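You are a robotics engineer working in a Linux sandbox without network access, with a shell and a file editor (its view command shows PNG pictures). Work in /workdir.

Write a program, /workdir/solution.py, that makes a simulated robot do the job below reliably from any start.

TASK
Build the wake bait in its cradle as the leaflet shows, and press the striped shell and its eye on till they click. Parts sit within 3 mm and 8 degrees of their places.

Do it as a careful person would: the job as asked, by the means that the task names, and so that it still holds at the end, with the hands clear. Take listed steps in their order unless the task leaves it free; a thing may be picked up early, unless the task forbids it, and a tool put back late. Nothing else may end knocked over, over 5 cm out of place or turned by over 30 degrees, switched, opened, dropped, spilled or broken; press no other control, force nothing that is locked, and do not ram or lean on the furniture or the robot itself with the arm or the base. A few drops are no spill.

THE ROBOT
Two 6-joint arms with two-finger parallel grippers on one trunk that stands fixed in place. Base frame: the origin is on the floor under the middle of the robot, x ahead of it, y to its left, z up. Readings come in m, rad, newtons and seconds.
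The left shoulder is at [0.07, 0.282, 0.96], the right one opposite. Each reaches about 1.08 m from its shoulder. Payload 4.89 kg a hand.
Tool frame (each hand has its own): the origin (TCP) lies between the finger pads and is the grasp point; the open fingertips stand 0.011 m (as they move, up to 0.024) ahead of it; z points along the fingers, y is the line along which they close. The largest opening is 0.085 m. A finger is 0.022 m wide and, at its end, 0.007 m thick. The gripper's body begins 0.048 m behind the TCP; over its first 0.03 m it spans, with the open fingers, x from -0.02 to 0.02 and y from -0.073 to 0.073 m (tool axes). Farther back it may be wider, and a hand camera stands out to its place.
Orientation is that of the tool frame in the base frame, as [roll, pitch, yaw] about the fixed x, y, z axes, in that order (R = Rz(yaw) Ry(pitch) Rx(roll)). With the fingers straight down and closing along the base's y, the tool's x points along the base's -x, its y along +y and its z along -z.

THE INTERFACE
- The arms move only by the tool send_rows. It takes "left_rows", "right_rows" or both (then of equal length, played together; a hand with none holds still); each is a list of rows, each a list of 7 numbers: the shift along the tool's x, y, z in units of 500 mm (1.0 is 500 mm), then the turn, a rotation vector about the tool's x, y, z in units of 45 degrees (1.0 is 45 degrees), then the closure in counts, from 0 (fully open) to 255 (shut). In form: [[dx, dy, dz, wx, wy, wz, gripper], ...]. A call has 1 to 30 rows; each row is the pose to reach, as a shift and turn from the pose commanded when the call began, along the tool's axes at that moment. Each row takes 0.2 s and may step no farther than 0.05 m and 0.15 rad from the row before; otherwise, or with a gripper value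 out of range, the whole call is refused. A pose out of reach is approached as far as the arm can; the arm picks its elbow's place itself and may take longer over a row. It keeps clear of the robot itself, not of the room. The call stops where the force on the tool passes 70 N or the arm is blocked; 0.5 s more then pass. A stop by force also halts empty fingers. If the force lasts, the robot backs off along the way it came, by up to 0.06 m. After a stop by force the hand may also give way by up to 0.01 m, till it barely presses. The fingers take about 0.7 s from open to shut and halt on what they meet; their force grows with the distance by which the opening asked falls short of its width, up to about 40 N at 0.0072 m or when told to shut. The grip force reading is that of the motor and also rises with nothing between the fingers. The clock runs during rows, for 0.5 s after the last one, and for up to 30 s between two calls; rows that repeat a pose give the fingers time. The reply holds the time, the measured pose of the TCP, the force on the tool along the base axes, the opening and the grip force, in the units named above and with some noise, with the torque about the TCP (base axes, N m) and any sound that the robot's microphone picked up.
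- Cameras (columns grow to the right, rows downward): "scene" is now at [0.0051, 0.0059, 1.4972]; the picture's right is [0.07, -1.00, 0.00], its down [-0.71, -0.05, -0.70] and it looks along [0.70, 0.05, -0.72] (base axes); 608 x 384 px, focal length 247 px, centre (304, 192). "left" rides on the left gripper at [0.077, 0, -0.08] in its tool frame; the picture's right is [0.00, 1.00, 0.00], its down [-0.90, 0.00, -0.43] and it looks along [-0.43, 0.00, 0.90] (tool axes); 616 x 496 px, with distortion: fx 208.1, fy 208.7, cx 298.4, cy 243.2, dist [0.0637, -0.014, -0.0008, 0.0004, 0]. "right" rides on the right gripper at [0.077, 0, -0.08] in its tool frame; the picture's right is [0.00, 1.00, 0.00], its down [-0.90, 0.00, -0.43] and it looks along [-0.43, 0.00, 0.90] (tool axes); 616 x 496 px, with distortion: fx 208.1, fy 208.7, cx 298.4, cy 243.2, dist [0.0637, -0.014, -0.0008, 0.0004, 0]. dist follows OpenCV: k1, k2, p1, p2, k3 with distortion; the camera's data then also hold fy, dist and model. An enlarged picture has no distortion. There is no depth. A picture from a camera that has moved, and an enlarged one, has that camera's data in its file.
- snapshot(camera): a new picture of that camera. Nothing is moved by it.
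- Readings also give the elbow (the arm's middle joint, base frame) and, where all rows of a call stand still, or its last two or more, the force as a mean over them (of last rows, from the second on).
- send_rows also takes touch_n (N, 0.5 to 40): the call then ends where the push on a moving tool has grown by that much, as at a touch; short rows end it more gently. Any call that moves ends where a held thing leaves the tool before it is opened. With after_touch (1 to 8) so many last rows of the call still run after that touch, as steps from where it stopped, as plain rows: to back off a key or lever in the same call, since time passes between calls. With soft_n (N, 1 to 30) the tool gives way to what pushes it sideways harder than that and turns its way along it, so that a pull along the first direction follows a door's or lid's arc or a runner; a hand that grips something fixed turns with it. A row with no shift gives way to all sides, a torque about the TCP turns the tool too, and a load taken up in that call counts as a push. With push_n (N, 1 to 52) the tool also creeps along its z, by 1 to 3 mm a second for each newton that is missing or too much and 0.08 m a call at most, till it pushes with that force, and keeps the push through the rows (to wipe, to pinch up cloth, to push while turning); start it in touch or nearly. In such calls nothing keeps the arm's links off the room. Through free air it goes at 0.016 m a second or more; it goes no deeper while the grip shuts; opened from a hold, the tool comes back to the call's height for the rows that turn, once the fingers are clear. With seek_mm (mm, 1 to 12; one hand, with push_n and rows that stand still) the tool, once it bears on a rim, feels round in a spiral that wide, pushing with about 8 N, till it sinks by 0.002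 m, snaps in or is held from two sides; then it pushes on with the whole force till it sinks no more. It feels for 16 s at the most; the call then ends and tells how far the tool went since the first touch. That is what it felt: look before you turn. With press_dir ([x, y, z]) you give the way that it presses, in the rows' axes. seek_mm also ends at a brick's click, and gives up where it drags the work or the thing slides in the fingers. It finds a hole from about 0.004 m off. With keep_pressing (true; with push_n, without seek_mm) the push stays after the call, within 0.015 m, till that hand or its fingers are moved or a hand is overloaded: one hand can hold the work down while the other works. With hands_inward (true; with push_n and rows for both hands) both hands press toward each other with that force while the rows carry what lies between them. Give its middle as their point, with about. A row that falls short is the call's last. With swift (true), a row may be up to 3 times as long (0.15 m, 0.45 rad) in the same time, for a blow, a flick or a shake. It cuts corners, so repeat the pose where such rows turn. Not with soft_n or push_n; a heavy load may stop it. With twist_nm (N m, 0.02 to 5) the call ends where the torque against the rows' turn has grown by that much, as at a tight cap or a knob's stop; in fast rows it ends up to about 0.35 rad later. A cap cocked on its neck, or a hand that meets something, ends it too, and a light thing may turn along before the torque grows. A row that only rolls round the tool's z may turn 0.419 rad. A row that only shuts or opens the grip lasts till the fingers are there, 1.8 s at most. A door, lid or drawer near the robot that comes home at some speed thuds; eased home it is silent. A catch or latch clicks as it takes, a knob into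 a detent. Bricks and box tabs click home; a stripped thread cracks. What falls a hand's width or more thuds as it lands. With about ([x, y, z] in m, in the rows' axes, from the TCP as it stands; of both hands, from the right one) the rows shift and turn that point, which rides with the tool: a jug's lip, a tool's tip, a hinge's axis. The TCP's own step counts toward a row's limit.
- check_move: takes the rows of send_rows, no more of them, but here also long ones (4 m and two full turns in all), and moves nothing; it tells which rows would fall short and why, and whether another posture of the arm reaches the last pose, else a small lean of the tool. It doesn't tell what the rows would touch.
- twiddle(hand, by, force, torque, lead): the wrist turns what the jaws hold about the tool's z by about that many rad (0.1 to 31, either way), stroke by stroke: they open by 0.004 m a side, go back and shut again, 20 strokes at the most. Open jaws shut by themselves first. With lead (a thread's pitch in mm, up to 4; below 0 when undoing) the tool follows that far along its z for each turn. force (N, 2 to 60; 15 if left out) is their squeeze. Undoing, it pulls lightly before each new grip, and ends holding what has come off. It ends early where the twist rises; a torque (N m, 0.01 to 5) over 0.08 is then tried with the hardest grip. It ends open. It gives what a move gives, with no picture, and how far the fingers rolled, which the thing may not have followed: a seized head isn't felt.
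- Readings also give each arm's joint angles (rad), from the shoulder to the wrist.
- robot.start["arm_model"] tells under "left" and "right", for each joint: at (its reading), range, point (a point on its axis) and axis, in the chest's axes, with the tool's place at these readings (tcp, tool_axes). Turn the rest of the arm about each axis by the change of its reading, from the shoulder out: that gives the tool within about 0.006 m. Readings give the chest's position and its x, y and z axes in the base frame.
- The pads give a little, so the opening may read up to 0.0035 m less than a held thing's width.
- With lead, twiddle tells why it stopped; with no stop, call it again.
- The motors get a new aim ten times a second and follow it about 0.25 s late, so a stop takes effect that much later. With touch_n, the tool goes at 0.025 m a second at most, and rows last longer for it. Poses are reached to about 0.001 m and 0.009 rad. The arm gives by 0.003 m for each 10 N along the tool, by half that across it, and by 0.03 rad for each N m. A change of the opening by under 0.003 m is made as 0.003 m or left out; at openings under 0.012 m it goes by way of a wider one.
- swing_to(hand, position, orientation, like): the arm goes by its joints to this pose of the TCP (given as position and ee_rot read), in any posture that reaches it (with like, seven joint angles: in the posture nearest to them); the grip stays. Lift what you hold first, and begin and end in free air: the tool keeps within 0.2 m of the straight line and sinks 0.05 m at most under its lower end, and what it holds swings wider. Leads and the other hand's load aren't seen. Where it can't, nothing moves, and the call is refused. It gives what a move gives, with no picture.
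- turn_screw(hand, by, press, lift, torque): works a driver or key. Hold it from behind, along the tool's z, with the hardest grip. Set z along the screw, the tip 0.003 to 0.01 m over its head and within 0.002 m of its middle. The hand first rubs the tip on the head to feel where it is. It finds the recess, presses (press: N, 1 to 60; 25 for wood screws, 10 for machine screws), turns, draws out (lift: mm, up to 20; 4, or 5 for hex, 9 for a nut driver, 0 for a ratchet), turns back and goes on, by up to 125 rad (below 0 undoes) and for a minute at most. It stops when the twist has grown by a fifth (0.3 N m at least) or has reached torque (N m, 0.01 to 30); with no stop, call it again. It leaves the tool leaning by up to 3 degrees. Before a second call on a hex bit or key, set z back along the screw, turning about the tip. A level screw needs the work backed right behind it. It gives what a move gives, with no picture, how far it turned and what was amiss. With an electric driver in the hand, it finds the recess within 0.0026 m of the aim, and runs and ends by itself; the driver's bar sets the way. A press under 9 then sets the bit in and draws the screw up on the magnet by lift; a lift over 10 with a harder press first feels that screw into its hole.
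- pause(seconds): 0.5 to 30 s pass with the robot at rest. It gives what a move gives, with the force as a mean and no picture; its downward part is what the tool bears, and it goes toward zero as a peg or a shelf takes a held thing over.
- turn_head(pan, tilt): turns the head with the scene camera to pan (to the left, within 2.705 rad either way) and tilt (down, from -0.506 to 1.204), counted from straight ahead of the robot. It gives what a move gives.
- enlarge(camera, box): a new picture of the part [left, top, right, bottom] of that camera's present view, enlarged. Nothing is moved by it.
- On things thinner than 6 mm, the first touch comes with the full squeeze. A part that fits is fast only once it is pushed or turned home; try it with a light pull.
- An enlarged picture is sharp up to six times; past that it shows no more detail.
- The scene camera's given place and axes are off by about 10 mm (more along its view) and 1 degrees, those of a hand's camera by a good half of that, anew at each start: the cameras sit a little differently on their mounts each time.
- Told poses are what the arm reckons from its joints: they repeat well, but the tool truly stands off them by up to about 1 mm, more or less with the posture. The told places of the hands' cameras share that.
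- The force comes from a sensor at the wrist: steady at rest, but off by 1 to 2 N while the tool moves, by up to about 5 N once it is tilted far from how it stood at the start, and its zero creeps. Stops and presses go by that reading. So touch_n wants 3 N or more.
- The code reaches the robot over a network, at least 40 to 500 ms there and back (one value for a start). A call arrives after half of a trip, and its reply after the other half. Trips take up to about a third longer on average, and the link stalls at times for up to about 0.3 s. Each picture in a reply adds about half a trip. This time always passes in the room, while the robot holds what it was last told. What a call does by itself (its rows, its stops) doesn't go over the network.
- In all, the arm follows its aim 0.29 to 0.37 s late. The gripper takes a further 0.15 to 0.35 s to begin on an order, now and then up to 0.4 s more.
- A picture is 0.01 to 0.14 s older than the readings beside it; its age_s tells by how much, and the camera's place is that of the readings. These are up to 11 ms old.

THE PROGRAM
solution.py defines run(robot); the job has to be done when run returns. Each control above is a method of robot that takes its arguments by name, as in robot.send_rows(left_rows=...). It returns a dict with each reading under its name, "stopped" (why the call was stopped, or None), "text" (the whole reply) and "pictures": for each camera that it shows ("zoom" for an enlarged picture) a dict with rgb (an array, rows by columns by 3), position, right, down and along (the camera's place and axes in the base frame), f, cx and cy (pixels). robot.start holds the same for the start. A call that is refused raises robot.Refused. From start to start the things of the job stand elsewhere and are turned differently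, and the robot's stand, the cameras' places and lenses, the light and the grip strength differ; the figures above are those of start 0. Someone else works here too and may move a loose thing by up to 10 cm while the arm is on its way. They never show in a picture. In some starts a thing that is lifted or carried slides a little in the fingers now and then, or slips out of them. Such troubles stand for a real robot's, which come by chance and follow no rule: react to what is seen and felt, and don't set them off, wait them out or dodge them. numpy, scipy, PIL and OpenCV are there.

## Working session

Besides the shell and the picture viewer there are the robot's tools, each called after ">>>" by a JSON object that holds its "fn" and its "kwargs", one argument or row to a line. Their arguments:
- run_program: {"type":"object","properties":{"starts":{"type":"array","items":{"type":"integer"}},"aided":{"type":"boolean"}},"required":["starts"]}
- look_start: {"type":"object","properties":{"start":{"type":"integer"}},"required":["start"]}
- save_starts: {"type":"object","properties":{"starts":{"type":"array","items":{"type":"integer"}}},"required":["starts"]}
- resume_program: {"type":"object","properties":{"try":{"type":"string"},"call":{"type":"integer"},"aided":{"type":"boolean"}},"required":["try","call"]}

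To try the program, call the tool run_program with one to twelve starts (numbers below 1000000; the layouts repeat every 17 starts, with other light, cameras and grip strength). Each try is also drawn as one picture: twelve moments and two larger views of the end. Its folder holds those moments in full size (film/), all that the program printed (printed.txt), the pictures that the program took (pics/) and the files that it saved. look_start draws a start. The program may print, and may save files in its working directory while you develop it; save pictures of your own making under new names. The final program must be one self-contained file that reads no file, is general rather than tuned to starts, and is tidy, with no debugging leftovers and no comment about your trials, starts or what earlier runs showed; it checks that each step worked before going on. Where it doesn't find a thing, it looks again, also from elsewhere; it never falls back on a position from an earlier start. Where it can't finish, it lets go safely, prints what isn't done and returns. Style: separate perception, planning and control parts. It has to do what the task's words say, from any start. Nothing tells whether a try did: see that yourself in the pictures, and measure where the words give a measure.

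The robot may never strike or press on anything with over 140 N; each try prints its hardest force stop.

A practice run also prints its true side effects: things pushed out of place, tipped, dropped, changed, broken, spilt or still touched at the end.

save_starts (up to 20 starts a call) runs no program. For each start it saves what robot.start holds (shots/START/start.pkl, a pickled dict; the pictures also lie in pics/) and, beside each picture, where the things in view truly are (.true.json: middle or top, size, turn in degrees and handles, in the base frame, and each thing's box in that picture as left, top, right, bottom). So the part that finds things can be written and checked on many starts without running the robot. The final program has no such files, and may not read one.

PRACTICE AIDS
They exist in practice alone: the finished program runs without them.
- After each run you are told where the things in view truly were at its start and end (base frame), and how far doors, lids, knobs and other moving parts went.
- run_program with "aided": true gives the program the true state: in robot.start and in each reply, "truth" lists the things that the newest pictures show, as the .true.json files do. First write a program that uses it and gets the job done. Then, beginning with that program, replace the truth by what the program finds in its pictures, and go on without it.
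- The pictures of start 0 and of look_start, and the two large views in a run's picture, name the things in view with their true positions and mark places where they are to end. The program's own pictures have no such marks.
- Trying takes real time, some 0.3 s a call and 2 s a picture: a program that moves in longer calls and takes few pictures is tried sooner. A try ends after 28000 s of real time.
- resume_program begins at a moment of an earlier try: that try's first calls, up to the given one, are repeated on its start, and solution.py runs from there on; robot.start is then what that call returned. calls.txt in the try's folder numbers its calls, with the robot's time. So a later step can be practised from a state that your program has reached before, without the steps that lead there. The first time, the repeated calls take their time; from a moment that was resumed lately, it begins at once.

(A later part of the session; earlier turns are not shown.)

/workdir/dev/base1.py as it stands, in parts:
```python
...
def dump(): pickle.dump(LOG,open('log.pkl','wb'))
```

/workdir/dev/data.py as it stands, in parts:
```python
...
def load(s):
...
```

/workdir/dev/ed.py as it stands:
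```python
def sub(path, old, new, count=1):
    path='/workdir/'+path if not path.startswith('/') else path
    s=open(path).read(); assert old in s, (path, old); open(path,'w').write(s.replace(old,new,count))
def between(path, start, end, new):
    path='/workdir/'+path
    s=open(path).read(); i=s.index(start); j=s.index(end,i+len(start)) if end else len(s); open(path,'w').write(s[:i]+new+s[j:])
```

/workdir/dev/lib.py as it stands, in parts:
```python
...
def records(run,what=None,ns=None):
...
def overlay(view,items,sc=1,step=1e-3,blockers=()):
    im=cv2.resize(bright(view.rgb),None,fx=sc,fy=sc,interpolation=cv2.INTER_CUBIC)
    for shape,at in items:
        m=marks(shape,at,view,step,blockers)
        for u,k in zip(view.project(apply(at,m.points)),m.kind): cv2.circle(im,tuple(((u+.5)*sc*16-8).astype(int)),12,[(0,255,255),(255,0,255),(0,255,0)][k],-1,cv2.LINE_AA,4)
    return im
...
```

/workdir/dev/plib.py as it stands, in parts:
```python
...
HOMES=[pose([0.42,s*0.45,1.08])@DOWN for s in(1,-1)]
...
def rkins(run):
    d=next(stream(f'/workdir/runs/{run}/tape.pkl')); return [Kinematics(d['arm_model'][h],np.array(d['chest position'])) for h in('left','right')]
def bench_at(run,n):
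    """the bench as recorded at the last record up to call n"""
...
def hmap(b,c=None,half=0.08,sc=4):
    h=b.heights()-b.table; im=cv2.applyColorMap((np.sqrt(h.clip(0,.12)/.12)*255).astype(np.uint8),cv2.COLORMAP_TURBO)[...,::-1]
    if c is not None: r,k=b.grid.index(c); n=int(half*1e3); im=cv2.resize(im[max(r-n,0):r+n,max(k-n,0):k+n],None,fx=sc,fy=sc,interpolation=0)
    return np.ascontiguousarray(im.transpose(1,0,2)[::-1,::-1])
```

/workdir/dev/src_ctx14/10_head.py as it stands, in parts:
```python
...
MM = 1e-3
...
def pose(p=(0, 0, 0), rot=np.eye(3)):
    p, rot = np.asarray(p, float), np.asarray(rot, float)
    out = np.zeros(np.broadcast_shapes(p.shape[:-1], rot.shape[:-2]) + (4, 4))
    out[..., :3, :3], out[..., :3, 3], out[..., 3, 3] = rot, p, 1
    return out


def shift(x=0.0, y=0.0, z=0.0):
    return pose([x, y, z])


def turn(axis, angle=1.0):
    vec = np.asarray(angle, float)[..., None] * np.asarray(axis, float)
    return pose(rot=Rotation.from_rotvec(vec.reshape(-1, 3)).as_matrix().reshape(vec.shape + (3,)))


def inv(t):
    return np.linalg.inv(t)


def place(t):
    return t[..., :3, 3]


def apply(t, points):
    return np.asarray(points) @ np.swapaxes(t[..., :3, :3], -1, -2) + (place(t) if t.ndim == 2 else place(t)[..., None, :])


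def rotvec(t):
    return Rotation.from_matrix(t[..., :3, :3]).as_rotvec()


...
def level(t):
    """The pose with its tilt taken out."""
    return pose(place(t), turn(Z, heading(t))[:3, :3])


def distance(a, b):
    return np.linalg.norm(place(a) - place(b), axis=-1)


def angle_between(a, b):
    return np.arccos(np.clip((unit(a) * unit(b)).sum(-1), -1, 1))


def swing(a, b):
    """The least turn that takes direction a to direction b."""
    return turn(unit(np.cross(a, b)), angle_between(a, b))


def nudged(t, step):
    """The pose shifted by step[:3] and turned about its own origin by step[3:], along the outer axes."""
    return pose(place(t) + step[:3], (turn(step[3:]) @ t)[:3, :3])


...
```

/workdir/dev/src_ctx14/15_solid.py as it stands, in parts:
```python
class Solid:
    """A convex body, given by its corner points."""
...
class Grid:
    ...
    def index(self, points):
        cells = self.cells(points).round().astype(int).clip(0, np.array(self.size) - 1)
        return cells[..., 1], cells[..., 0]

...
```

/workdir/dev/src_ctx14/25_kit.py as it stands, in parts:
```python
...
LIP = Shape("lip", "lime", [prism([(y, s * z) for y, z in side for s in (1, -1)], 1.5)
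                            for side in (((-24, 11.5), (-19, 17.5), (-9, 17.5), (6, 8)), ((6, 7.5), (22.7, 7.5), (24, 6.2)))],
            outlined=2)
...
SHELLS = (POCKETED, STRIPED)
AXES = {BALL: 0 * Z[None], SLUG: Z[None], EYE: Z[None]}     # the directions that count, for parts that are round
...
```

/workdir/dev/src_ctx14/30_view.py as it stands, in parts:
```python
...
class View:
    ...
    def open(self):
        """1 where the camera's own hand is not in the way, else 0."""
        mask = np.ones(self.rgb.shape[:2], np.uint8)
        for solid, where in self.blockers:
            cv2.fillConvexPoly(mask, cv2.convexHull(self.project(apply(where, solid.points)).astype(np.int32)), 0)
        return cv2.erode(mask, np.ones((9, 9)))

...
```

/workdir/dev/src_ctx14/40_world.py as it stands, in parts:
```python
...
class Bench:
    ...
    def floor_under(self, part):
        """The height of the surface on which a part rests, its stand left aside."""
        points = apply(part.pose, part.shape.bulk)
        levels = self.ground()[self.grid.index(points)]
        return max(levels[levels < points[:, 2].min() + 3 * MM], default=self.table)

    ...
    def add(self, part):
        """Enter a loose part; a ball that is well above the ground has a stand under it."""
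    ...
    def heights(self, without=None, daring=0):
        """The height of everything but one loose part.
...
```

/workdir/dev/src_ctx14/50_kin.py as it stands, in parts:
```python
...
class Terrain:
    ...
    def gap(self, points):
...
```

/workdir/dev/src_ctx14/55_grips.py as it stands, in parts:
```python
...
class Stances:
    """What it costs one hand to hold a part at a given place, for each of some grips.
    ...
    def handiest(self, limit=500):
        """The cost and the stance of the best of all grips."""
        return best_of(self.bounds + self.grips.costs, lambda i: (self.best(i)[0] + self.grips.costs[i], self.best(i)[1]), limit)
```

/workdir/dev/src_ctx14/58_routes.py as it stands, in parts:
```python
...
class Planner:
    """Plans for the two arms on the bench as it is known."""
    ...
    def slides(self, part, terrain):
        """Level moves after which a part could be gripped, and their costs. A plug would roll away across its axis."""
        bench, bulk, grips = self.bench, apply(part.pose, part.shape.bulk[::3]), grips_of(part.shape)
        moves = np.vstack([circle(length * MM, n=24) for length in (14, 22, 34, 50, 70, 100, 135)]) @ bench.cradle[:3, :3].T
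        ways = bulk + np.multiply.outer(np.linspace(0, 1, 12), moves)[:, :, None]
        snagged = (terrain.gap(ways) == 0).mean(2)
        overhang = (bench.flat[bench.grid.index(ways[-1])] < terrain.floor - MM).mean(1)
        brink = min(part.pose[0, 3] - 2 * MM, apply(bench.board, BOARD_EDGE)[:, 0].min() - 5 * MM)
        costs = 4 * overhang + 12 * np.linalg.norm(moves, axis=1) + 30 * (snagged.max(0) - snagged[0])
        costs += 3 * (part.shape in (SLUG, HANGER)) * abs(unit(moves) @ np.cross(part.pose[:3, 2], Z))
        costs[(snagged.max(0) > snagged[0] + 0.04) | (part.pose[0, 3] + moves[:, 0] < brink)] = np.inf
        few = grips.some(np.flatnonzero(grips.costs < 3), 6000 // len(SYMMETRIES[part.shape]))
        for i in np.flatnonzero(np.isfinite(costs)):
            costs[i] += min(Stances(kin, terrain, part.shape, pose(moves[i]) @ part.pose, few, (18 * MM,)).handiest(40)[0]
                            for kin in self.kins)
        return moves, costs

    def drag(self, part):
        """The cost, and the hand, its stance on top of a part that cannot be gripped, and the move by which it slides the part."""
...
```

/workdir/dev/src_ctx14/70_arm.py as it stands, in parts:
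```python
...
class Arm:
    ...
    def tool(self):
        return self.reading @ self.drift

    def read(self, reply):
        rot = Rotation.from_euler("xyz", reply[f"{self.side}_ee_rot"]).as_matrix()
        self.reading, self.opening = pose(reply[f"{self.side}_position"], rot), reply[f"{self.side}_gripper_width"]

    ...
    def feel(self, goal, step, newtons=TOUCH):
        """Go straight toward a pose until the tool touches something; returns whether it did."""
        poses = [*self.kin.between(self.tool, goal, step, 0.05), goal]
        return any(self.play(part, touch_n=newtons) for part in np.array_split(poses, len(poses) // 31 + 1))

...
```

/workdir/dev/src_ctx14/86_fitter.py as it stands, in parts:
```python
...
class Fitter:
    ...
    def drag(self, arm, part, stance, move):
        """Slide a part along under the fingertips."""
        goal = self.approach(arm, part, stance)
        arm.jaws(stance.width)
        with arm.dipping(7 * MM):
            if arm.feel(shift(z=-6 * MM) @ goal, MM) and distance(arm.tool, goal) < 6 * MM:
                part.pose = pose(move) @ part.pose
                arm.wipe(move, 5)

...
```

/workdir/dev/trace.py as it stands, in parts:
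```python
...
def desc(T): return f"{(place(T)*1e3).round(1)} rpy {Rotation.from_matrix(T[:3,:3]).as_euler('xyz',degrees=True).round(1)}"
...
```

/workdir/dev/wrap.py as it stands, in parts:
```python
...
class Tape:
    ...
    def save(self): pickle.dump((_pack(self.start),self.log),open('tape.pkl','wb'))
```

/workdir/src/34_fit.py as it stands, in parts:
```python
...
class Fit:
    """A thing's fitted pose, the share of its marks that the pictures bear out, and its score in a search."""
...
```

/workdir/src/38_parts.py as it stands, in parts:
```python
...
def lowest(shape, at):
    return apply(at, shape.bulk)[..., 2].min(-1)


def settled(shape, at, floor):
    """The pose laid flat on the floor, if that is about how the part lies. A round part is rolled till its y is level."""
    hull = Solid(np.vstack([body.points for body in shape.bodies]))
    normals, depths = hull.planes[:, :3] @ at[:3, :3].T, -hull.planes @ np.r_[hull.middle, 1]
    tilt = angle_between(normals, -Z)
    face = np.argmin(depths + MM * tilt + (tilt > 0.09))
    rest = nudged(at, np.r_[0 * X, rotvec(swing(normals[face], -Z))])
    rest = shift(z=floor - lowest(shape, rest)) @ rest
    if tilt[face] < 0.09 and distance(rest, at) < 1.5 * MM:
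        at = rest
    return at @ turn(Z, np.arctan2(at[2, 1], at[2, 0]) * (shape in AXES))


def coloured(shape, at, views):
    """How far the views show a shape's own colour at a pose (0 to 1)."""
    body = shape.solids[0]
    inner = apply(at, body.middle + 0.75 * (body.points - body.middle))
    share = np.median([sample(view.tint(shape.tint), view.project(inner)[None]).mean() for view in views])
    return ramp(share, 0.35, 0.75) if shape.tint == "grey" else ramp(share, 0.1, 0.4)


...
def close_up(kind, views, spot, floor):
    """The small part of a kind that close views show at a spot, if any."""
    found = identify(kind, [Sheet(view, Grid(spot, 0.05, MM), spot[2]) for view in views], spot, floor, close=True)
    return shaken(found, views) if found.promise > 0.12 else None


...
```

View /workdir/dev/m.png

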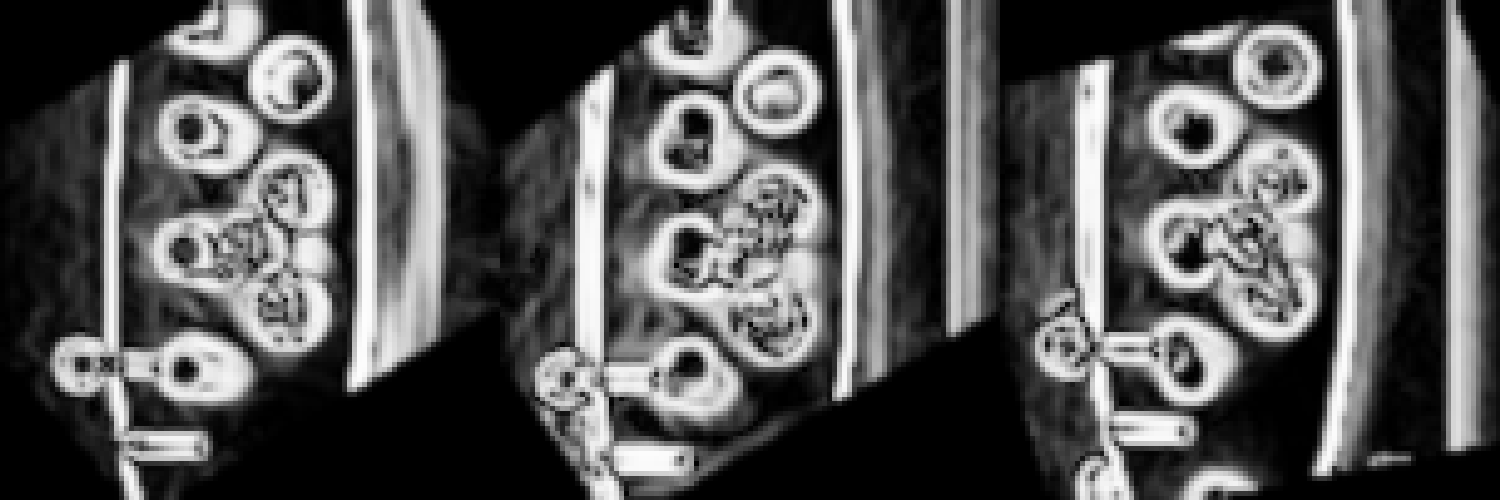

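```bash
cd /workdir; cat > dev/c2.py <<'E'
exec(open('/workdir/dev/plib.py').read())
from PIL import Image
ims=[]
for r in records('040_start127',('close',),(721,)):
    for v in r['views']: ims.append(overlay(v,[]))
b=bench_at('040_start127',721); p=close_up((LIP,),r['views'],r['spot'],b.board[2,3]); b.add(p)
ims.append(cv2.resize(hmap(b,place(p.pose)),(496,496)))
Image.fromarray(np.hstack([cv2.resize(i,(480,400)) for i in ims])).save('dev/m.png')
print(desc(p.pose),p.pose[:3,:3],b.floor_under(p),lowest(LIP,p.pose),apply(p.pose,LIP.bulk)[:,2].max())
pickle.dump((p.pose),open('dev/lip127.pkl','wb'))
E
python3 dev/c2.py; cat src/50_kin.py src/20_hand.py
```

```text
[798.8 -62.1 755.8] rpy [-162.8   66.5  107.1] [[-0.12  0.99 -0.02]
 [ 0.38  0.02 -0.92]
 [-0.92 -0.12 -0.38]] 0.7490267 0.7488552416736601 0.7649393729865127
# ======================================================================================
# Planning: reach, clearance and paths
# ======================================================================================

class Kinematics:
    """Closed-form joint angles of one arm in its elbow-up posture."""

    def __init__(self, model, chest):
        moving = [0, 1, 3, 4, 5, 6]
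        points, axes = np.array(model["point"])[moving] + chest, unit(np.array(model["axis"])[moving])
        tcp, ahead = np.array(model["tcp"]) + chest, np.array(model["tool_axes"][2])
        self.limits = np.array(model["range"])[moving]
        self.base = points[0]
        self.upper, self.fore = (np.linalg.norm(np.cross(points[i + 1] - points[i], axes[1])) for i in (1, 2))
        self.link = abs((points[5] - points[4]) @ axes[4])
        self.hand = (tcp - points[4]) @ ahead
        self.offset = (tcp - self.hand * ahead - self.base) @ axes[1]
        self.mirror = np.sign(axes[0][2])

    def solve(self, tool):
        """For tool poses: the room left to the limits (m), the shoulder's pan, the hand's roll, and the wrist's joints."""
        ahead = tool[..., :3, 2]
        wrist = place(tool) - self.hand * ahead
        v = wrist - self.base
        pan = np.arctan2(v[..., 1], v[..., 0]) - np.arcsin(np.clip(self.offset / np.hypot(v[..., 0], v[..., 1]), -1, 1))
        forward = np.stack([np.cos(pan), np.sin(pan), 0 * pan], -1)
        side = np.cross(Z, forward)
        link = unit(np.cross(ahead, side))
        inner = wrist - self.link * link
        out, up = ((inner - self.base) * forward).sum(-1), (inner - self.base)[..., 2]
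        span = np.hypot(out, up)
        roll = np.arctan2(-(tool[..., :3, 0] * np.cross(link, ahead)).sum(-1), -(tool[..., :3, 0] * link).sum(-1))
        room = np.minimum.reduce([self.upper + self.fore - span, span - 0.25,
                                  0.1 * (self.limits[5, 1] - abs(roll)),
                                  0.1 * (0.93 - abs((ahead * side).sum(-1)))])
        outer = inner - self.offset * side
        joints = np.stack([wrist, inner, outer, outer + 0.2 * (self.base + 0.1 * Z - outer)], -2)
        return room, pan, roll, joints

    def room(self, tool):
        return self.solve(tool)[0]

    def raised(self, tool, height, retreat=0.0):
        """A tool pose lifted to a height and drawn toward the shoulder: by the retreat, or more if only so it stays in reach."""
        back = np.outer(retreat + np.arange(0, 0.1, 4 * MM), unit((self.base - place(tool)) * [1, 1, 0]))
        tools = pose(back + max(height - tool[2, 3], 0) * Z) @ tool
        return tools[np.argmax(self.room(tools) > min(2 * MM, self.room(tool) - 0.1 * MM))]

    def split(self, tool):
        """A tool pose as its lean (a rotation vector) and its yaw, unwound the way the wrist has to turn."""
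        lean = swing(-Z, tool[..., :3, 2])
        _, pan, roll, _ = self.solve(tool)
        near = pan + roll
        return rotvec(lean), near + wrap(heading(inv(lean) @ tool @ DOWN) - near)

    def between(self, start, goal, step, turn_step):
        """Poses on the way from start to goal, the goal included."""
        (lean0, yaw0), (lean1, yaw1) = self.split(start), self.split(goal)
        travel = place(goal) - place(start)
        angle = np.linalg.norm(lean1 - lean0) + abs(yaw1 - yaw0)
        count = max(1, int(np.ceil(max(np.linalg.norm(travel) / step, angle / turn_step))))
        s = np.arange(1, count + 1) / count
        rot = turn(lean0 + s[:, None] * (lean1 - lean0)) @ tool_turn(yaw0 + s * (yaw1 - yaw0))
        return pose(place(start) + s[:, None] * travel, rot[:, :3, :3])


class Terrain:
    """Heights of what stands on the bench, for asking how near a point comes to anything above a floor level."""

    RADII = np.array([0, 1, 2, 3, 4, 6, 8, 11, 15, 20, 26]) * MM

    def __init__(self, grid, heights, floor):
        self.grid, self.floor = grid, floor
        self.levels = np.empty((*heights.shape, len(self.RADII)), np.float32)
        base = grown = np.where(heights > floor + 1.5 * MM, heights, 0).astype(np.float32)
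        for i, (radius, growth) in enumerate(zip(self.RADII, np.diff(self.RADII, prepend=0))):
            grown = cv2.dilate(base, grid.disc(radius)) if radius < 5 * MM else cv2.dilate(grown, grid.disc(growth))
            self.levels[..., i] = grown
        self.sideways = np.r_[0, self.RADII[:-1] + grid.cell / 2]

    def gap(self, points):
        if points.size > 100_000 and len(points) > 1:
            return np.concatenate([self.gap(half) for half in np.array_split(points, 2)])
        rows, columns = self.grid.index(points)
        gaps = np.full(rows.shape, self.RADII[-1])
        near = points[..., 2] < self.levels[rows, columns, -1] + self.RADII[-1]
        above = points[near][:, 2:] - self.levels[rows[near], columns[near]]
        gaps[near] = np.hypot(self.sideways, above.clip(0)).min(1)
        return gaps

    def clearance(self, kin, tools, opening, sweep=0.0):
        """How near the hand and wrist come to anything, for each tool pose."""
        points, berths = hand_points(round(opening / MM), round(sweep / MM))
        wrist = (kin.solve(tools)[3][:, :, None] + WRIST_BULGE).reshape(len(tools), -1, 3)
        return np.minimum((self.gap(apply(tools, points)) - berths).min(1), self.gap(wrist).min(1) - 10 * MM)


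def cheapest(costs, size=60):
    """The indices of the finite costs from the least upward, in batches."""
    order = np.argsort(costs)[:np.isfinite(costs).sum()]
    return [order[i:i + size] for i in range(0, len(order), size)]


def arm_cloud(kin, tool, opening):
    """A search tree of points over a hand and its wrist."""
    wrist = (kin.solve(tool)[3][:, None] + np.vstack([WRIST_BULGE, -WRIST_BULGE])).reshape(-1, 3)
    return cKDTree(np.vstack([apply(tool, hand_points(round(opening / MM))[0]), wrist]))


def plan_path(kin, start, goal, opening, terrain, other, load=np.zeros((1, 3))):
    """Tool poses that lead from start to goal clear of the terrain and of the other arm's points, or None.

    The load is given as points in the tool's frame.
    """
    def gaps(tools):
        near = np.vstack([hand_points(round(opening / MM))[0][::7], load])
        apart = other.query(apply(tools, near), distance_upper_bound=0.03)[0].min(1)
        return np.minimum.reduce([terrain.clearance(kin, tools, opening), terrain.gap(apply(tools, load)).min(1), apart])

    def sideways(tools, tool):
        return np.linalg.norm((place(tools) - place(tool))[:, :2], axis=1) + 0.1 * np.linalg.norm(rotvec(tools @ inv(tool)), axis=1)

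    start_gap, goal_gap = gaps(np.array([start, goal]))
    low, high = sorted((start[2, 3], goal[2, 3]))
    heights = [0, *(low + np.array([0.02, 0.045, 0.08, 0.12, 0.17])), high, high + 0.05]
    for retreat, height in itertools.product((0, 0.06, 0.15, 0.25), sorted(heights)):
        stops = [start, kin.raised(start, height), kin.raised(start, height, retreat),
                 kin.raised(goal, height, retreat), kin.raised(goal, height), goal]
        if retreat > 0.1:
            stops[1], stops[4] = kin.raised(start, start[2, 3] + 0.02), kin.raised(goal, goal[2, 3] + 0.02)
        legs = [(a, b) for a, b in zip(stops, stops[1:]) if not np.allclose(a, b)] or [(start, goal)]
        fine = np.vstack([kin.between(a, b, 0.008, 0.06) for a, b in legs])
        if kin.room(fine).min() < min(1 * MM, kin.room(start) - MM):
            continue
        needed = np.minimum(start_gap + 0.2 * sideways(fine, start), goal_gap + 0.2 * sideways(fine, goal)) - MM
        if (gaps(fine) >= np.minimum(needed, 12 * MM)).all():
            return np.vstack([[*kin.between(a, b, 0.035, 0.12), b] for a, b in legs])
    return None


def plan_view(kin, mount, yaw, target, direction, reach, terrain, bearing=0.12):
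    """A tool pose of about this yaw whose camera sees a target from about the given direction and distance.

    Bearing is the angle from the tool's z toward the fingers at which the target should appear.
    Returns the pose and its cost, which is infinite if there is none.
    """
    rays = tilts(((0.15, 6), (0.3, 8), (0.5, 10), (0.75, 12)))[:, :3, :3] @ unit(direction)
    open_to_sight = terrain.gap(target + rays[:, None] * np.linspace(0.05, reach, 30)[:, None]).min(1) > 0
    rays = rays[(rays[:, 2] > 0.45) & (open_to_sight | ~open_to_sight.any())]
    turns = pairs(tilts(((0.2, 6), (0.4, 10), (0.6, 12))), spins(24) @ DOWN)[:, :3, :3]
    rays, turns = np.repeat(rays, len(turns), 0), np.tile(turns, (len(rays), 1, 1))
    tools = pose(target + reach * rays - turns @ place(mount), turns)
    local = -np.einsum("nji,nj->ni", turns, rays)
    off = np.hypot(1.5 * (np.arctan2(-local[:, 0], local[:, 2]) - bearing), np.arctan2(local[:, 1], local[:, 2]))
    room, pan, roll, _ = kin.solve(tools)
    cost = (4 * angle_between(rays, direction) + 3 * off ** 2 + 0.5 * angle_between(turns[:, :, 2], -Z)
            + 0.15 * abs(pan + roll - yaw) + 0.3 * ramp(room, 0.03, 0.005))
    for batch in cheapest(np.where((room > 5 * MM) & (off < 0.45), cost, np.inf)):
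        free = batch[terrain.clearance(kin, tools[batch], FULL_OPENING) > 14 * MM]
        if len(free):
            return tools[free[0]], cost[free[0]]
    return None, np.inf


# ======================================================================================
# Measures of the hand
# ======================================================================================

FULL_OPENING = 85 * MM
TOUCH = 4       # the least force that the wrist tells for sure, in newtons
DOWN = pose(rot=np.diag([-1.0, 1.0, -1.0]))
SIGHT_LINE = np.linspace((20, 0, -5), (77, 0, -80), 7) * MM     # from between the pads to the camera
WRIST_BULGE = np.vstack([circle(0.06, n=12), circle(0.042, -0.042 * Z, 8), -0.06 * Z])


def tool_turn(yaw, lean=0.0):
    """Fingers down with the camera toward the robot, then leant (above 0 lifts the camera) and yawed."""
    return turn(Z, yaw) @ turn(Y, lean) @ DOWN


def tip_reach(opening):
    """How far the fingertips stand ahead of the tool's origin."""
    return np.sqrt(0.057 ** 2 - (opening / 2 - 0.006) ** 2) - 0.0327


def hand_blocks(opening, swept_to=None):
    """Bounds in millimetres of the blocks that enclose the hand; the pads may sweep to a smaller opening."""
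    gap, tip = opening / 2 / MM, tip_reach(opening) / MM
    inner = gap if swept_to is None else swept_to / 2 / MM
    far = max(tip, tip_reach(2 * inner * MM) / MM)
    blocks = [((-20, 20), (-62, 62), (-100, -46)), ((-56, 38), (-38, 38), (-125, -82)),
              ((-40, 40), (-40, 40), (-190, -125)), ((60, 100), (-20, 20), (-120, -80))]
    for s in (1, -1):
        blocks += [((-11, 11), (s * inner, s * (gap + 7.5)), (tip - 38, far)),
                   ((-7, 7), (s * (gap + 7), s * (gap + 13.5)), (tip - 38, tip - 6)),
                   ((-15, 15), (s * gap, s * (gap + 31)), (tip - 56, tip - 39)),
                   ((-20, 20), (s * gap, s * min(73, gap + 48)), (-80, tip - 56))]
    return blocks


def hand_solids(tool, opening):
    """The fingers and the palm as bodies that block a view; a narrow slit between the pads shows nothing of use."""
    return [(box(*bounds), tool) for bounds in hand_blocks(opening, opening * (opening > 4 * MM)) if bounds[2][1] > -80]


@functools.lru_cache(maxsize=None)
def hand_points(opening_mm, sweep_mm=0):
    """Points all over the hand, and the berth that each needs because of their spacing."""
    points, berths = [], []
    for bounds in hand_blocks(opening_mm * MM, (opening_mm - sweep_mm) * MM):
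        spacing, berth = (4, 0) if bounds[2][1] > -10 else (13, 5)
        lattice = corners(*(np.linspace(low, high, int(np.ceil(abs(high - low) / spacing)) + 1) for low, high in bounds))
        points.append(lattice[np.any([np.isin(lattice[:, i], bounds[i]) for i in range(3)], 0)])
        berths += [berth] * len(points[-1])
    return np.vstack(points) * MM, np.array(berths) * MM


def fingertips(width, opening):
    """Points on the ends of the fingers, shut to a width and opened; for arrays of both."""
    width, opening = np.broadcast_arrays(width, opening)
    edges = [(width / 2, tip_reach(width)), (opening / 2 + 3.5 * MM, tip_reach(opening)),
             (opening / 2 + 7.5 * MM, tip_reach(opening)), (width / 2 + 7.5 * MM, tip_reach(width))]
    return np.stack([np.stack([0 * y + x * MM, side * y, z], -1) for y, z in edges for side in (1, -1) for x in (-11, 0, 11)], -2)


def behind_finger(across, ahead):
    """Whether a finger hides points from the camera; they are given from the middle of its tip, along the tool's x and z."""
    return across < 11 * MM - 0.63 * ahead


def hand_hulls(width, opening):
    """Lower and upper corners of four boxes that hold the hand: pads, body, wrist and camera."""
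    tip, half = tip_reach(width) / MM, opening / 2 / MM + 13.5
    return MM * np.array([[(-11, -half, tip - 39), (11, half, tip)], [(-20, -73, -100), (20, 73, tip - 39)],
                          [(-56, -40, -190), (40, 40, -82)], [(60, -20, -120), (100, 20, -80)]])
```

View /workdir/dev/m.png

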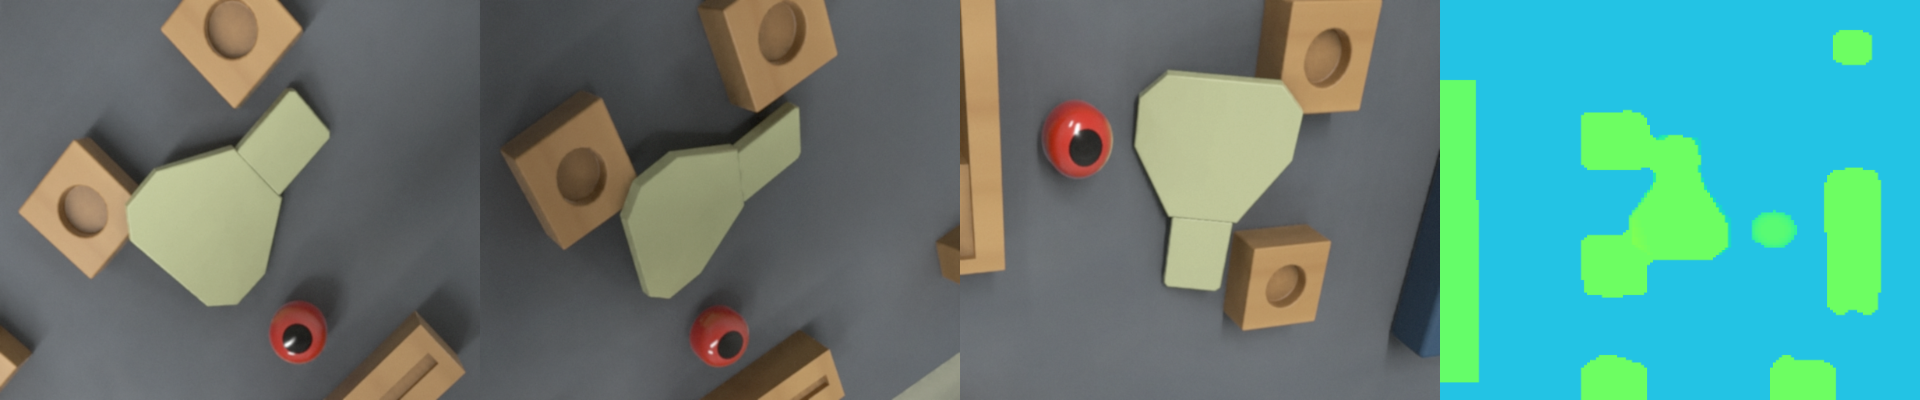

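```bash
cd /workdir; cat > dev/c2.py <<'E'
exec(open('/workdir/dev/plib.py').read())
run='040_start127'
b=bench_at(run,721); p=Fit(LIP,pickle.load(open('dev/lip127.pkl','rb')),.9); b.add(p); P=Planner(rkins(run),HOMES,b)
terrain=P.terrain(min(b.floor_under(p),b.board[2,3]),p)
mv,c=P.slides(p,terrain); print(np.isfinite(c).sum(),[((mv[i]*1e3).round(),c[i]) for i in np.argsort(c)[:6]])
bulk=apply(p.pose,LIP.bulk[::3]); ways=bulk+np.multiply.outer(np.linspace(0,1,12),mv)[:,:,None]; sn=(terrain.gap(ways)==0).mean(2); print(sn[0,0]); print((sn.max(0)-sn[0]).reshape(7,24))
print(P.drag(p))
from PIL import Image
h=b.heights(p)-b.table; im=cv2.applyColorMap((np.sqrt(h.clip(0,.12)/.12)*255).astype(np.uint8),cv2.COLORMAP_TURBO)[...,::-1].copy()
im[b.grid.index(bulk)]=(255,0,0); r,k=b.grid.index(place(p.pose)); im=cv2.resize(im[r-80:r+80,k-80:k+80],None,fx=4,fy=4,interpolation=0)
Image.fromarray(np.ascontiguousarray(im.transpose(1,0,2)[::-1,::-1])).save('dev/m.png')
E
python3 dev/c2.py
```

```text
0 [(array([  0., -14.,   0.]), np.float64(inf)), (array([  4., -14.,   0.]), np.float64(inf)), (array([  7., -12.,   0.]), np.float64(inf)), (array([ 10., -10.,   0.]), np.float64(inf)), (array([12., -7.,  0.]), np.float64(inf)), (array([14., -4.,  0.]), np.float64(inf))]
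0.0
[[0.15 0.09 0.07 0.02 0.   0.   0.   0.08 0.14 0.19 0.23 0.15 0.19 0.17 0.15 0.13 0.11 0.07 0.05 0.02 0.01 0.02 0.12 0.12]
 [0.15 0.11 0.1  0.05 0.   0.   0.09 0.17 0.23 0.26 0.45 0.54 0.28 0.25 0.18 0.16 0.12 0.09 0.07 0.04 0.01 0.08 0.17 0.16]
 [0.15 0.16 0.1  0.04 0.   0.   0.09 0.17 0.26 0.39 0.44 0.55 0.28 0.26 0.21 0.27 0.24 0.19 0.08 0.03 0.01 0.19 0.24 0.16]
 [0.5  0.26 0.11 0.05 0.   0.   0.09 0.17 0.26 0.4  0.43 0.54 0.3  0.3  0.26 0.4  0.53 0.21 0.08 0.03 0.1  0.2  0.48 0.64]
 [0.47 0.26 0.17 0.19 0.   0.   0.09 0.17 0.26 0.4  0.43 0.55 0.4  0.33 0.26 0.4  0.48 0.21 0.09 0.17 0.22 0.38 0.53 0.66]
 [0.42 0.26 0.17 0.21 0.12 0.   0.08 0.17 0.26 0.4  0.41 0.93 1.   0.98 0.91 0.38 0.53 0.54 0.08 0.17 0.28 0.34 0.54 0.58]
 [0.55 0.43 0.16 0.23 0.11 0.   0.56 0.78 0.6  0.38 0.42 0.84 1.   0.99 0.97 0.55 0.58 0.4  0.08 0.17 0.33 0.32 0.52 0.64]]
(inf, None)
```

View /workdir/dev/m.png

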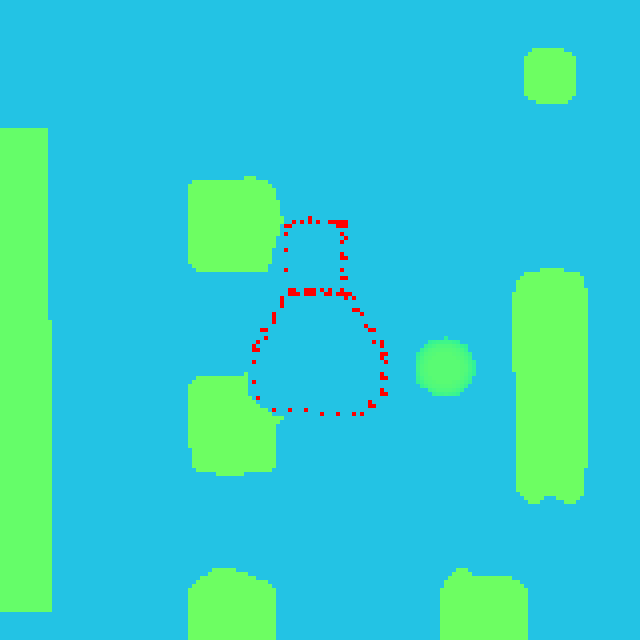

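```bash
cd /workdir; python3 - <<'E'
exec(open('dev/ed.py').read())
between('src/38_parts.py','def settled(','def coloured(','''def laid_flat(shape, at, floor):
    """The pose in which a part would come to rest on a floor."""
    hull = Solid(np.vstack([body.points for body in shape.bodies]))
    normals, depths = hull.planes[:, :3] @ at[:3, :3].T, -hull.planes @ np.r_[hull.middle, 1]
    tilt = angle_between(normals, -Z)
    rest = nudged(at, np.r_[0 * X, rotvec(swing(normals[np.argmin(depths + MM * tilt + (tilt > 0.09))], -Z))])
    return shift(z=floor - lowest(shape, rest)) @ rest


def settled(shape, at, floor):
    """The pose laid flat on the floor, if that is about how the part lies. A round part is rolled till its y is level."""
    rest = laid_flat(shape, at, floor)
    if np.linalg.norm(rotvec(rest @ inv(at))) < 0.09 and distance(rest, at) < 1.5 * MM:
        at = rest
    return at @ turn(Z, np.arctan2(at[2, 1], at[2, 0]) * (shape in AXES))


''')
sub('src/58_routes.py','''        for i in np.flatnonzero(np.isfinite(costs)):
            costs[i] += min(Stances(kin, terrain, part.shape, pose(moves[i]) @ part.pose, few, (18 * MM,)).handiest(40)[0]
                            for kin in self.kins)
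''','''        rest = part.pose if part.shape in SHELLS else laid_flat(part.shape, part.pose, bench.floor_under(part))
        for i in np.flatnonzero(np.isfinite(costs)):
            costs[i] += min(Stances(kin, terrain, part.shape, pose(moves[i]) @ rest, few, (18 * MM,)).handiest(40)[0]
                            for kin in self.kins)
''')
sub('src/86_fitter.py','''            if arm.feel(shift(z=-6 * MM) @ goal, MM) and distance(arm.tool, goal) < 6 * MM:
''','''            if arm.feel(shift(z=-9 * MM) @ goal, MM) and arm.tool[2, 3] < goal[2, 3] + 6 * MM:
''')
E
python3 dev/c2.py | tail -12;  awk -F'[][]' '{split($2,a," "); if (a[1]>=140 && a[1]<=600) print}' runs/040_start129/trace.txt | grep -v "jaws\|  close\|hints" | cut -c1-230 | head -150
```

```text
 [0.15 0.16 0.1  0.04 0.   0.   0.09 0.17 0.26 0.39 0.44 0.55 0.28 0.26 0.21 0.27 0.24 0.19 0.08 0.03 0.01 0.19 0.24 0.16]
 [0.5  0.26 0.11 0.05 0.   0.   0.09 0.17 0.26 0.4  0.43 0.54 0.3  0.3  0.26 0.4  0.53 0.21 0.08 0.03 0.1  0.2  0.48 0.64]
 [0.47 0.26 0.17 0.19 0.   0.   0.09 0.17 0.26 0.4  0.43 0.55 0.4  0.33 0.26 0.4  0.48 0.21 0.09 0.17 0.22 0.38 0.53 0.66]
 [0.42 0.26 0.17 0.21 0.12 0.   0.08 0.17 0.26 0.4  0.41 0.93 1.   0.98 0.91 0.38 0.53 0.54 0.08 0.17 0.28 0.34 0.54 0.58]
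 [0.55 0.43 0.16 0.23 0.11 0.   0.56 0.78 0.6  0.38 0.42 0.84 1.   0.99 0.97 0.55 0.58 0.4  0.08 0.17 0.33 0.32 0.52 0.64]]
(np.float64(3.011651138474782), (0, Stance(tool=array([[ 0.73, -0.68,  0.  ,  0.79],
       [-0.68, -0.73,  0.  , -0.06],
       [ 0.  ,  0.  , -1.  ,  0.79],
       [ 0.  ,  0.  ,  0.  ,  1.  ]]), part=array([[-0.12,  0.99, -0.02,  0.8 ],
       [ 0.38,  0.02, -0.92, -0.06],
       [-0.92, -0.12, -0.38,  0.76],
       [ 0.  ,  0.  ,  0.  ,  1.  ]]), width=0.0, opening=0.04), array([ 0.03, -0.01,  0.  ])))
[ 145    53]    missing [] rss 293
[ 145    54]    plan from_bench pocketed shell@[892. 205. 767.] (0.13 route[L pick(lean 0/0 yaw -88 w53 o64) put(lean 0/0 yaw -90 w53 o57)])
[ 145    54] pick left pocketed shell@[892. 205. 767.] (lean 0/0 yaw -88 w53 o64)
[ 148    54]    fit approach pocketed shell 0.98 moved [ 0.25  0.53 -0.01] 
[ 153    54]    in hand pocketed shell 0.99 [-8.5  0.3 11.3] rpy [180.   -0.1 180. ] change [-0.35  0.34 -0.1 ] [ 0.   0.1 -0. ] TRUE e9.3 t1
[ 153    55]    plan from_hand 0 route[L put(lean 0/0 yaw -90 w53 o57)]
[ 153    55] insert left <pocketed shell> (lean 0/0 yaw -90 w53 o57)
[ 154    55] DROP pocketed shell 4 6 [796.3  83.9 836.3] rpy [-179.9   -0.1   90.1]
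[ 154    55] !! insert Slip a part slipped out of the left hand
[ 154    55] write_off left
[ 154    55] find_again pocketed shell@[797.  75. 780.]
[ 161    55]    fit confirm pocketed shell 0.14 moved [-0.  -0.4  0.2] rpy [ 0.9 -0.1  0.1] 
[ 161    56]    large pocketed shell False 0.99 [823.3  89.1 767.7] rpy [  1.5  -0.1 -89.5]
[ 161    56]    truth shell [0.823, 0.089, 0.758] y-89.0 t1 stale False
[ 161    56]    plan from_bench pocketed shell@[823.  89. 768.] (4.80 route[L pick(lean 0/12 yaw 90 w52 o64) put(lean 0/14 yaw 89 w52 o57)])
[ 161    57]    plan rake pocketed shell@[823.  89. 768.] (inf None)
[ 161    57] pick left pocketed shell@[823.  89. 768.] (lean 0/12 yaw 90 w52 o64)
[ 165    57]    fit approach pocketed shell 0.98 moved [-0.28 -0.46 -0.46] 
[ 171    57] !! pick Trouble the left hand closed on nothing
[ 171    57] find_again pocketed shell@[823.  89. 767.]
[ 178    58]    fit confirm pocketed shell 0.99 moved [-1.1 -0.2  0.2] rpy [1.6 0.2 0.3] 
[ 178    58]    truth shell [0.822, 0.089, 0.758] y-89.0 t2 stale False
[ 178    58]    plan from_bench pocketed shell@[823.  90. 767.] (5.09 route[L pick(lean 0/-11 yaw -89 w52 o64) put(lean 0/-14 yaw -90 w52 o57)])
[ 178    58]    plan rake pocketed shell@[823.  90. 767.] (inf None)
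[ 178    58] pick left pocketed shell@[823.  90. 767.] (lean 0/-11 yaw -89 w52 o64)
[ 182    59]    fit approach pocketed shell 0.98 moved [0.31 0.37 0.04] 
[ 188    59] !! pick Trouble the left hand closed on nothing
[ 188    59] find_again pocketed shell@[823.  90. 767.]
[ 195    59]    fit confirm pocketed shell 0.99 moved [ 0.1 -0.7 -0. ] rpy [ 1.1 -0.2  0.3] 
[ 195    59]    truth shell [0.822, 0.09, 0.758] y-89.0 t2 stale False
[ 195    60]    plan from_bench pocketed shell@[822.  90. 767.] (5.90 route[L pick(lean 0/-12 yaw -88 w47 o58) put(lean 0/-14 yaw -90 w47 o51)])
[ 195    60]    plan rake pocketed shell@[822.  90. 767.] (inf None)
[ 195    60] pick left pocketed shell@[822.  90. 767.] (lean 0/-12 yaw -88 w47 o58)
[ 198    60]    fit approach pocketed shell 0.98 moved [ 0.    0.3  -0.09] 
[ 203    60] !! pick Trouble the left hand closed on nothing
[ 203    60] find_again pocketed shell@[822.  90. 767.]
[ 210    61]    fit confirm pocketed shell 0.23 moved [ 0.1  0.3 -0.7] rpy [-0.2  0.3 -0.4] 
[ 210    61]    large pocketed shell False 0.99 [821.7  91.2 767.7] rpy [  1.6  -0.1 -95.3]
[ 210    61]    truth shell [0.821, 0.091, 0.758] y-95.0 t2 stale False
[ 210    62]    plan from_bench pocketed shell@[822.  91. 768.] (5.46 route[L pick(lean 0/12 yaw 84 w50 o62) put(lean 0/14 yaw 89 w50 o55)])
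[ 210    62]    plan rake pocketed shell@[822.  91. 768.] (inf None)
[ 210    62] pick left pocketed shell@[822.  91. 768.] (lean 0/12 yaw 84 w50 o62)
[ 214    62]    fit approach pocketed shell 0.98 moved [-0.2  -0.36 -0.56] 
[ 220    63] !! pick Trouble the left hand closed on nothing
[ 220    63] take_stock
[ 253    67]    large cradle 0.85 [734.7  76.1 762.9] rpy [  0.2  -0.1 -89.6]
[ 253    69]    large pocketed shell False 1.00 [821.5  91.2 767.4] rpy [  0.9   0.  -90.2]
[ 259    92]    missing [] rss 317
[ 259    93]    plan from_bench pocketed shell@[822.  91. 767.] (6.29 route[L pick(lean 0/-13 yaw -90 w50 o62) put(lean 0/-14 yaw -89 w50 o55)])
[ 259    93]    plan rake pocketed shell@[822.  91. 767.] (inf None)
[ 259    93] pick left pocketed shell@[822.  91. 767.] (lean 0/-13 yaw -90 w50 o62)
[ 263    93]    fit approach pocketed shell 0.99 moved [ 0.06  0.81 -0.38] 
[ 269    94] !! pick Trouble the left hand closed on nothing
[ 269    94] find_again pocketed shell@[822.  92. 767.]
[ 276    94]    fit confirm pocketed shell 0.99 moved [-0.2  1.1  0.5] rpy [-2.2 -0.1  2.3] 
[ 276    94]    truth shell [0.822, 0.092, 0.758] y-88.0 t2 stale False
[ 276    95]    plan from_bench pocketed shell@[823.  92. 768.] (5.48 route[L pick(lean 0/4 yaw 92 w53 o64) put(lean 0/3 yaw 90 w53 o57)])
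[ 276    95]    plan rake pocketed shell@[823.  92. 768.] (inf None)
[ 276    95] pick left pocketed shell@[823.  92. 768.] (lean 0/4 yaw 92 w53 o64)
[ 280    95]    fit approach pocketed shell 0.99 moved [-0.31 -0.83 -0.29] 
[ 283    95]    STOPPED stopped in row 2 (left hand): the held thing left the tool; the commanded pose is now the measured one
[ 284    95] !! pick Slip a part slipped out of the left hand
[ 284    95] write_off left
[ 284    95] find_again pocketed shell@[822.  91. 767.]
[ 291    96]    fit confirm pocketed shell 0.99 moved [-1.2 -1.9  0.2] rpy [4.1 0.2 0.8] 
[ 291    96]    truth shell [0.82, 0.092, 0.758] y-87.0 t2 stale False
[ 291    97]    plan from_bench pocketed shell@[820.  93. 768.] (6.45 route[L pick(lean 0/12 yaw 92 w47 o58) put(lean 0/14 yaw 90 w47 o51)])
[ 291    97]    plan rake pocketed shell@[820.  93. 768.] (inf None)
[ 291    97] pick left pocketed shell@[820.  93. 768.] (lean 0/12 yaw 92 w47 o58)
[ 294    97]    fit approach pocketed shell 0.99 moved [ 0.27 -0.54 -0.15] 
[ 299    97] !! pick Trouble the left hand closed on nothing
[ 299    97] find_again pocketed shell@[821.  92. 767.]
[ 306    98]    fit confirm pocketed shell 0.25 moved [-0.3 -0.5 -0.5] rpy [1.1 0.7 0.1] 
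[ 306    98]    large pocketed shell False 0.99 [818.6  93.7 767.5] rpy [  1.5   0.1 -94. ]
[ 306    98]    truth shell [0.818, 0.093, 0.758] y-94.0 t2 stale False
[ 306    99]    plan from_bench pocketed shell@[819.  94. 768.] (6.34 route[L pick(lean 0/-12 yaw -94 w52 o64) put(lean 0/-14 yaw -89 w52 o57)])
[ 306    99]    plan rake pocketed shell@[819.  94. 768.] (inf None)
[ 306    99] pick left pocketed shell@[819.  94. 768.] (lean 0/-12 yaw -94 w52 o64)
[ 310    99]    fit approach pocketed shell 0.97 moved [ 0.35  0.44 -0.46] 
[ 315    99] !! pick Trouble the left hand closed on nothing
[ 315    99] find_again pocketed shell@[819.  94. 767.]
[ 322   100]    fit confirm pocketed shell 0.18 moved [-0.7 -0.2 -0.2] rpy [ 2.1 -0.5 -0. ] 
[ 322   101]    large pocketed shell False 0.99 [816.8  96.5 767.6] rpy [  1.4  -0.1 -87.1]
[ 322   101]    truth shell [0.816, 0.096, 0.758] y-87.0 t1 stale False
[ 322   101]    plan from_bench pocketed shell@[817.  97. 768.] (7.27 route[L pick(lean 0/12 yaw 92 w50 o62) put(lean 0/14 yaw 90 w50 o55)])
[ 322   101]    plan rake pocketed shell@[817.  97. 768.] (inf None)
[ 322   106]    plan drag pocketed shell@[817.  97. 768.] (2.13 (0 (lean 40/0 yaw 92 w35 o40) [33. -9.  0.]))
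[ 322   106] pick left pocketed shell@[817.  97. 768.] (lean 0/12 yaw 92 w50 o62)
[ 326   106]    fit approach pocketed shell 0.97 moved [-0.03 -0.22 -0.5 ] 
[ 329   106]    STOPPED stopped in row 2 (left hand): the held thing left the tool; the commanded pose is now the measured one
[ 331   106] !! pick Slip a part slipped out of the left hand
[ 331   106] write_off left
[ 331   106] take_stock
[ 364   110]    large cradle 0.80 [725.3  76.  763.3] rpy [  0.2  -0.2 -86.4]
[ 364   112]    large pocketed shell False 1.00 [814.1  98.  767.4] rpy [  1.    0.1 -81.1]
[ 364   135]    missing [] rss 330
[ 364   135]    plan from_bench pocketed shell@[814.  98. 767.] (6.94 route[L pick(lean 0/-13 yaw -81 w47 o58) put(lean 0/-14 yaw -86 w47 o51)])
[ 364   135]    plan rake pocketed shell@[814.  98. 767.] (inf None)
[ 364   135] pick left pocketed shell@[814.  98. 767.] (lean 0/-13 yaw -81 w47 o58)
[ 368   136]    fit approach pocketed shell 0.98 moved [-0.15  0.29 -0.26] 
[ 373   136] !! pick Trouble the left hand closed on nothing
[ 373   136] find_again pocketed shell@[814.  98. 767.]
[ 380   137]    fit confirm pocketed shell 0.25 moved [ 0.3 -0.8  0.6] rpy [1.3 0.5 0. ] 
[ 380   137]    large pocketed shell False 0.99 [811.9  98.  767.7] rpy [  1.6  -0.1 -89.6]
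[ 380   137]    truth shell [0.811, 0.098, 0.758] y-90.0 t2 stale False
[ 380   138]    plan from_bench pocketed shell@[812.  98. 768.] (7.69 route[L pick(lean 0/-12 yaw -89 w50 o62) put(lean 0/-14 yaw -86 w50 o55)])
[ 380   138]    plan rake pocketed shell@[812.  98. 768.] (inf None)
[ 380   143]    plan drag pocketed shell@[812.  98. 768.] (2.04 (0 (lean 40/0 yaw 90 w35 o40) [22.  1.  0.]))
[ 380   143] pick left pocketed shell@[812.  98. 768.] (lean 0/-12 yaw -89 w50 o62)
[ 383   143]    fit approach pocketed shell 0.98 moved [-0.2   0.38 -0.47] 
[ 388   143] !! pick Trouble the left hand closed on nothing
[ 388   143] find_again pocketed shell@[812.  98. 767.]
[ 395   144]    fit confirm pocketed shell 0.23 moved [-0.4  0.2 -0.2] rpy [-1.8  0.4  0.5] 
[ 395   144]    large pocketed shell False 0.99 [811.8  99.2 767.7] rpy [  1.4  -0.1 -83.8]
[ 395   144]    truth shell [0.811, 0.099, 0.758] y-84.0 t1 stale False
[ 395   145]    plan from_bench pocketed shell@[812.  99. 768.] (7.71 route[L pick(lean 0/12 yaw 96 w47 o58) put(lean 0/14 yaw 93 w47 o51)])
[ 395   145]    plan rake pocketed shell@[812.  99. 768.] (inf None)
[ 395   149]    plan drag pocketed shell@[812.  99. 768.] (2.12 (0 (lean 40/0 yaw 96 w35 o40) [23. 25.  0.]))
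[ 395   149] pick left pocketed shell@[812.  99. 768.] (lean 0/12 yaw 96 w47 o58)
[ 399   150]    fit approach pocketed shell 0.98 moved [ 0.12 -0.46 -0.27] 
[ 404   150] !! pick Trouble the left hand closed on nothing
[ 404   150] find_again pocketed shell@[812.  99. 767.]
[ 411   151]    fit confirm pocketed shell 0.24 moved [-0.7 -0.3 -0.5] rpy [-0.4  0.6  0.3] 
[ 411   151]    large pocketed shell False 0.99 [810.  100.7 767.6] rpy [  1.7   0.1 -90.3]
[ 411   151]    truth shell [0.81, 0.101, 0.758] y-90.0 t2 stale False
[ 411   152]    plan from_bench pocketed shell@[810. 101. 768.] (8.01 route[L pick(lean 0/12 yaw 89 w52 o64) put(lean 0/14 yaw 93 w52 o57)])
[ 411   152]    plan rake pocketed shell@[810. 101. 768.] (inf None)
[ 411   156]    plan drag pocketed shell@[810. 101. 768.] (2.17 (0 (lean 40/0 yaw 89 w35 o40) [22.  1.  0.]))
[ 411   156] pick left pocketed shell@[810. 101. 768.] (lean 0/12 yaw 89 w52 o64)
[ 414   157]    fit approach pocketed shell 0.98 moved [ 0.06  0.01 -0.37] 
[ 420   157] !! pick Trouble the left hand closed on nothing
[ 420   157] find_again pocketed shell@[810. 101. 767.]
[ 427   157]    fit confirm pocketed shell 0.99 moved [-0.6 -0.6  0.3] rpy [1.  0.2 1.1] 
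[ 427   157]    truth shell [0.809, 0.101, 0.758] y-89.0 t2 stale False
[ 427   158]    plan from_bench pocketed shell@[809. 101. 768.] (8.17 route[L pick(lean 0/-12 yaw -89 w52 o64) put(lean 0/-14 yaw -86 w52 o57)])
[ 427   158]    plan rake pocketed shell@[809. 101. 768.] (inf None)
[ 427   165]    plan drag pocketed shell@[809. 101. 768.] (2.19 (0 (lean 40/0 yaw 90 w35 o40) [33. -7.  0.]))
[ 427   165] pick left pocketed shell@[809. 101. 768.] (lean 0/-12 yaw -89 w52 o64)
[ 431   165]    fit approach pocketed shell 0.98 moved [ 0.28  0.48 -0.28] 
[ 436   165] !! pick Trouble the left hand closed on nothing
[ 436   165] take_stock
[ 469   170]    large cradle 0.83 [723.5  74.2 763.8] rpy [ 0.1 -0.2 94. ]
[ 469   172]    large pocketed shell False 1.00 [808.2 102.  767.5] rpy [  0.7   0.  -88.2]
[ 482   201]    missing [] rss 345
[ 482   201]    plan from_bench pocketed shell@[808. 102. 767.] (8.85 route[L pick(lean 0/13 yaw 91 w50 o62) put(lean 0/14 yaw 94 w50 o55)])
[ 482   202]    plan rake pocketed shell@[808. 102. 767.] (inf None)
[ 482   207]    plan drag pocketed shell@[808. 102. 767.] (2.26 (0 (lean 39/0 yaw 91 w35 o40) [22.  2.  0.]))
[ 482   207] drag left pocketed shell@[808. 102. 767.] (lean 39/0 yaw 91 w35 o40) [22.  2.  0.]
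[ 485   207]    fit approach pocketed shell 0.98 moved [-0.27 -0.36 -0.4 ] 
[ 488   207]    touched [ 0.39 -0.44  5.22]
```

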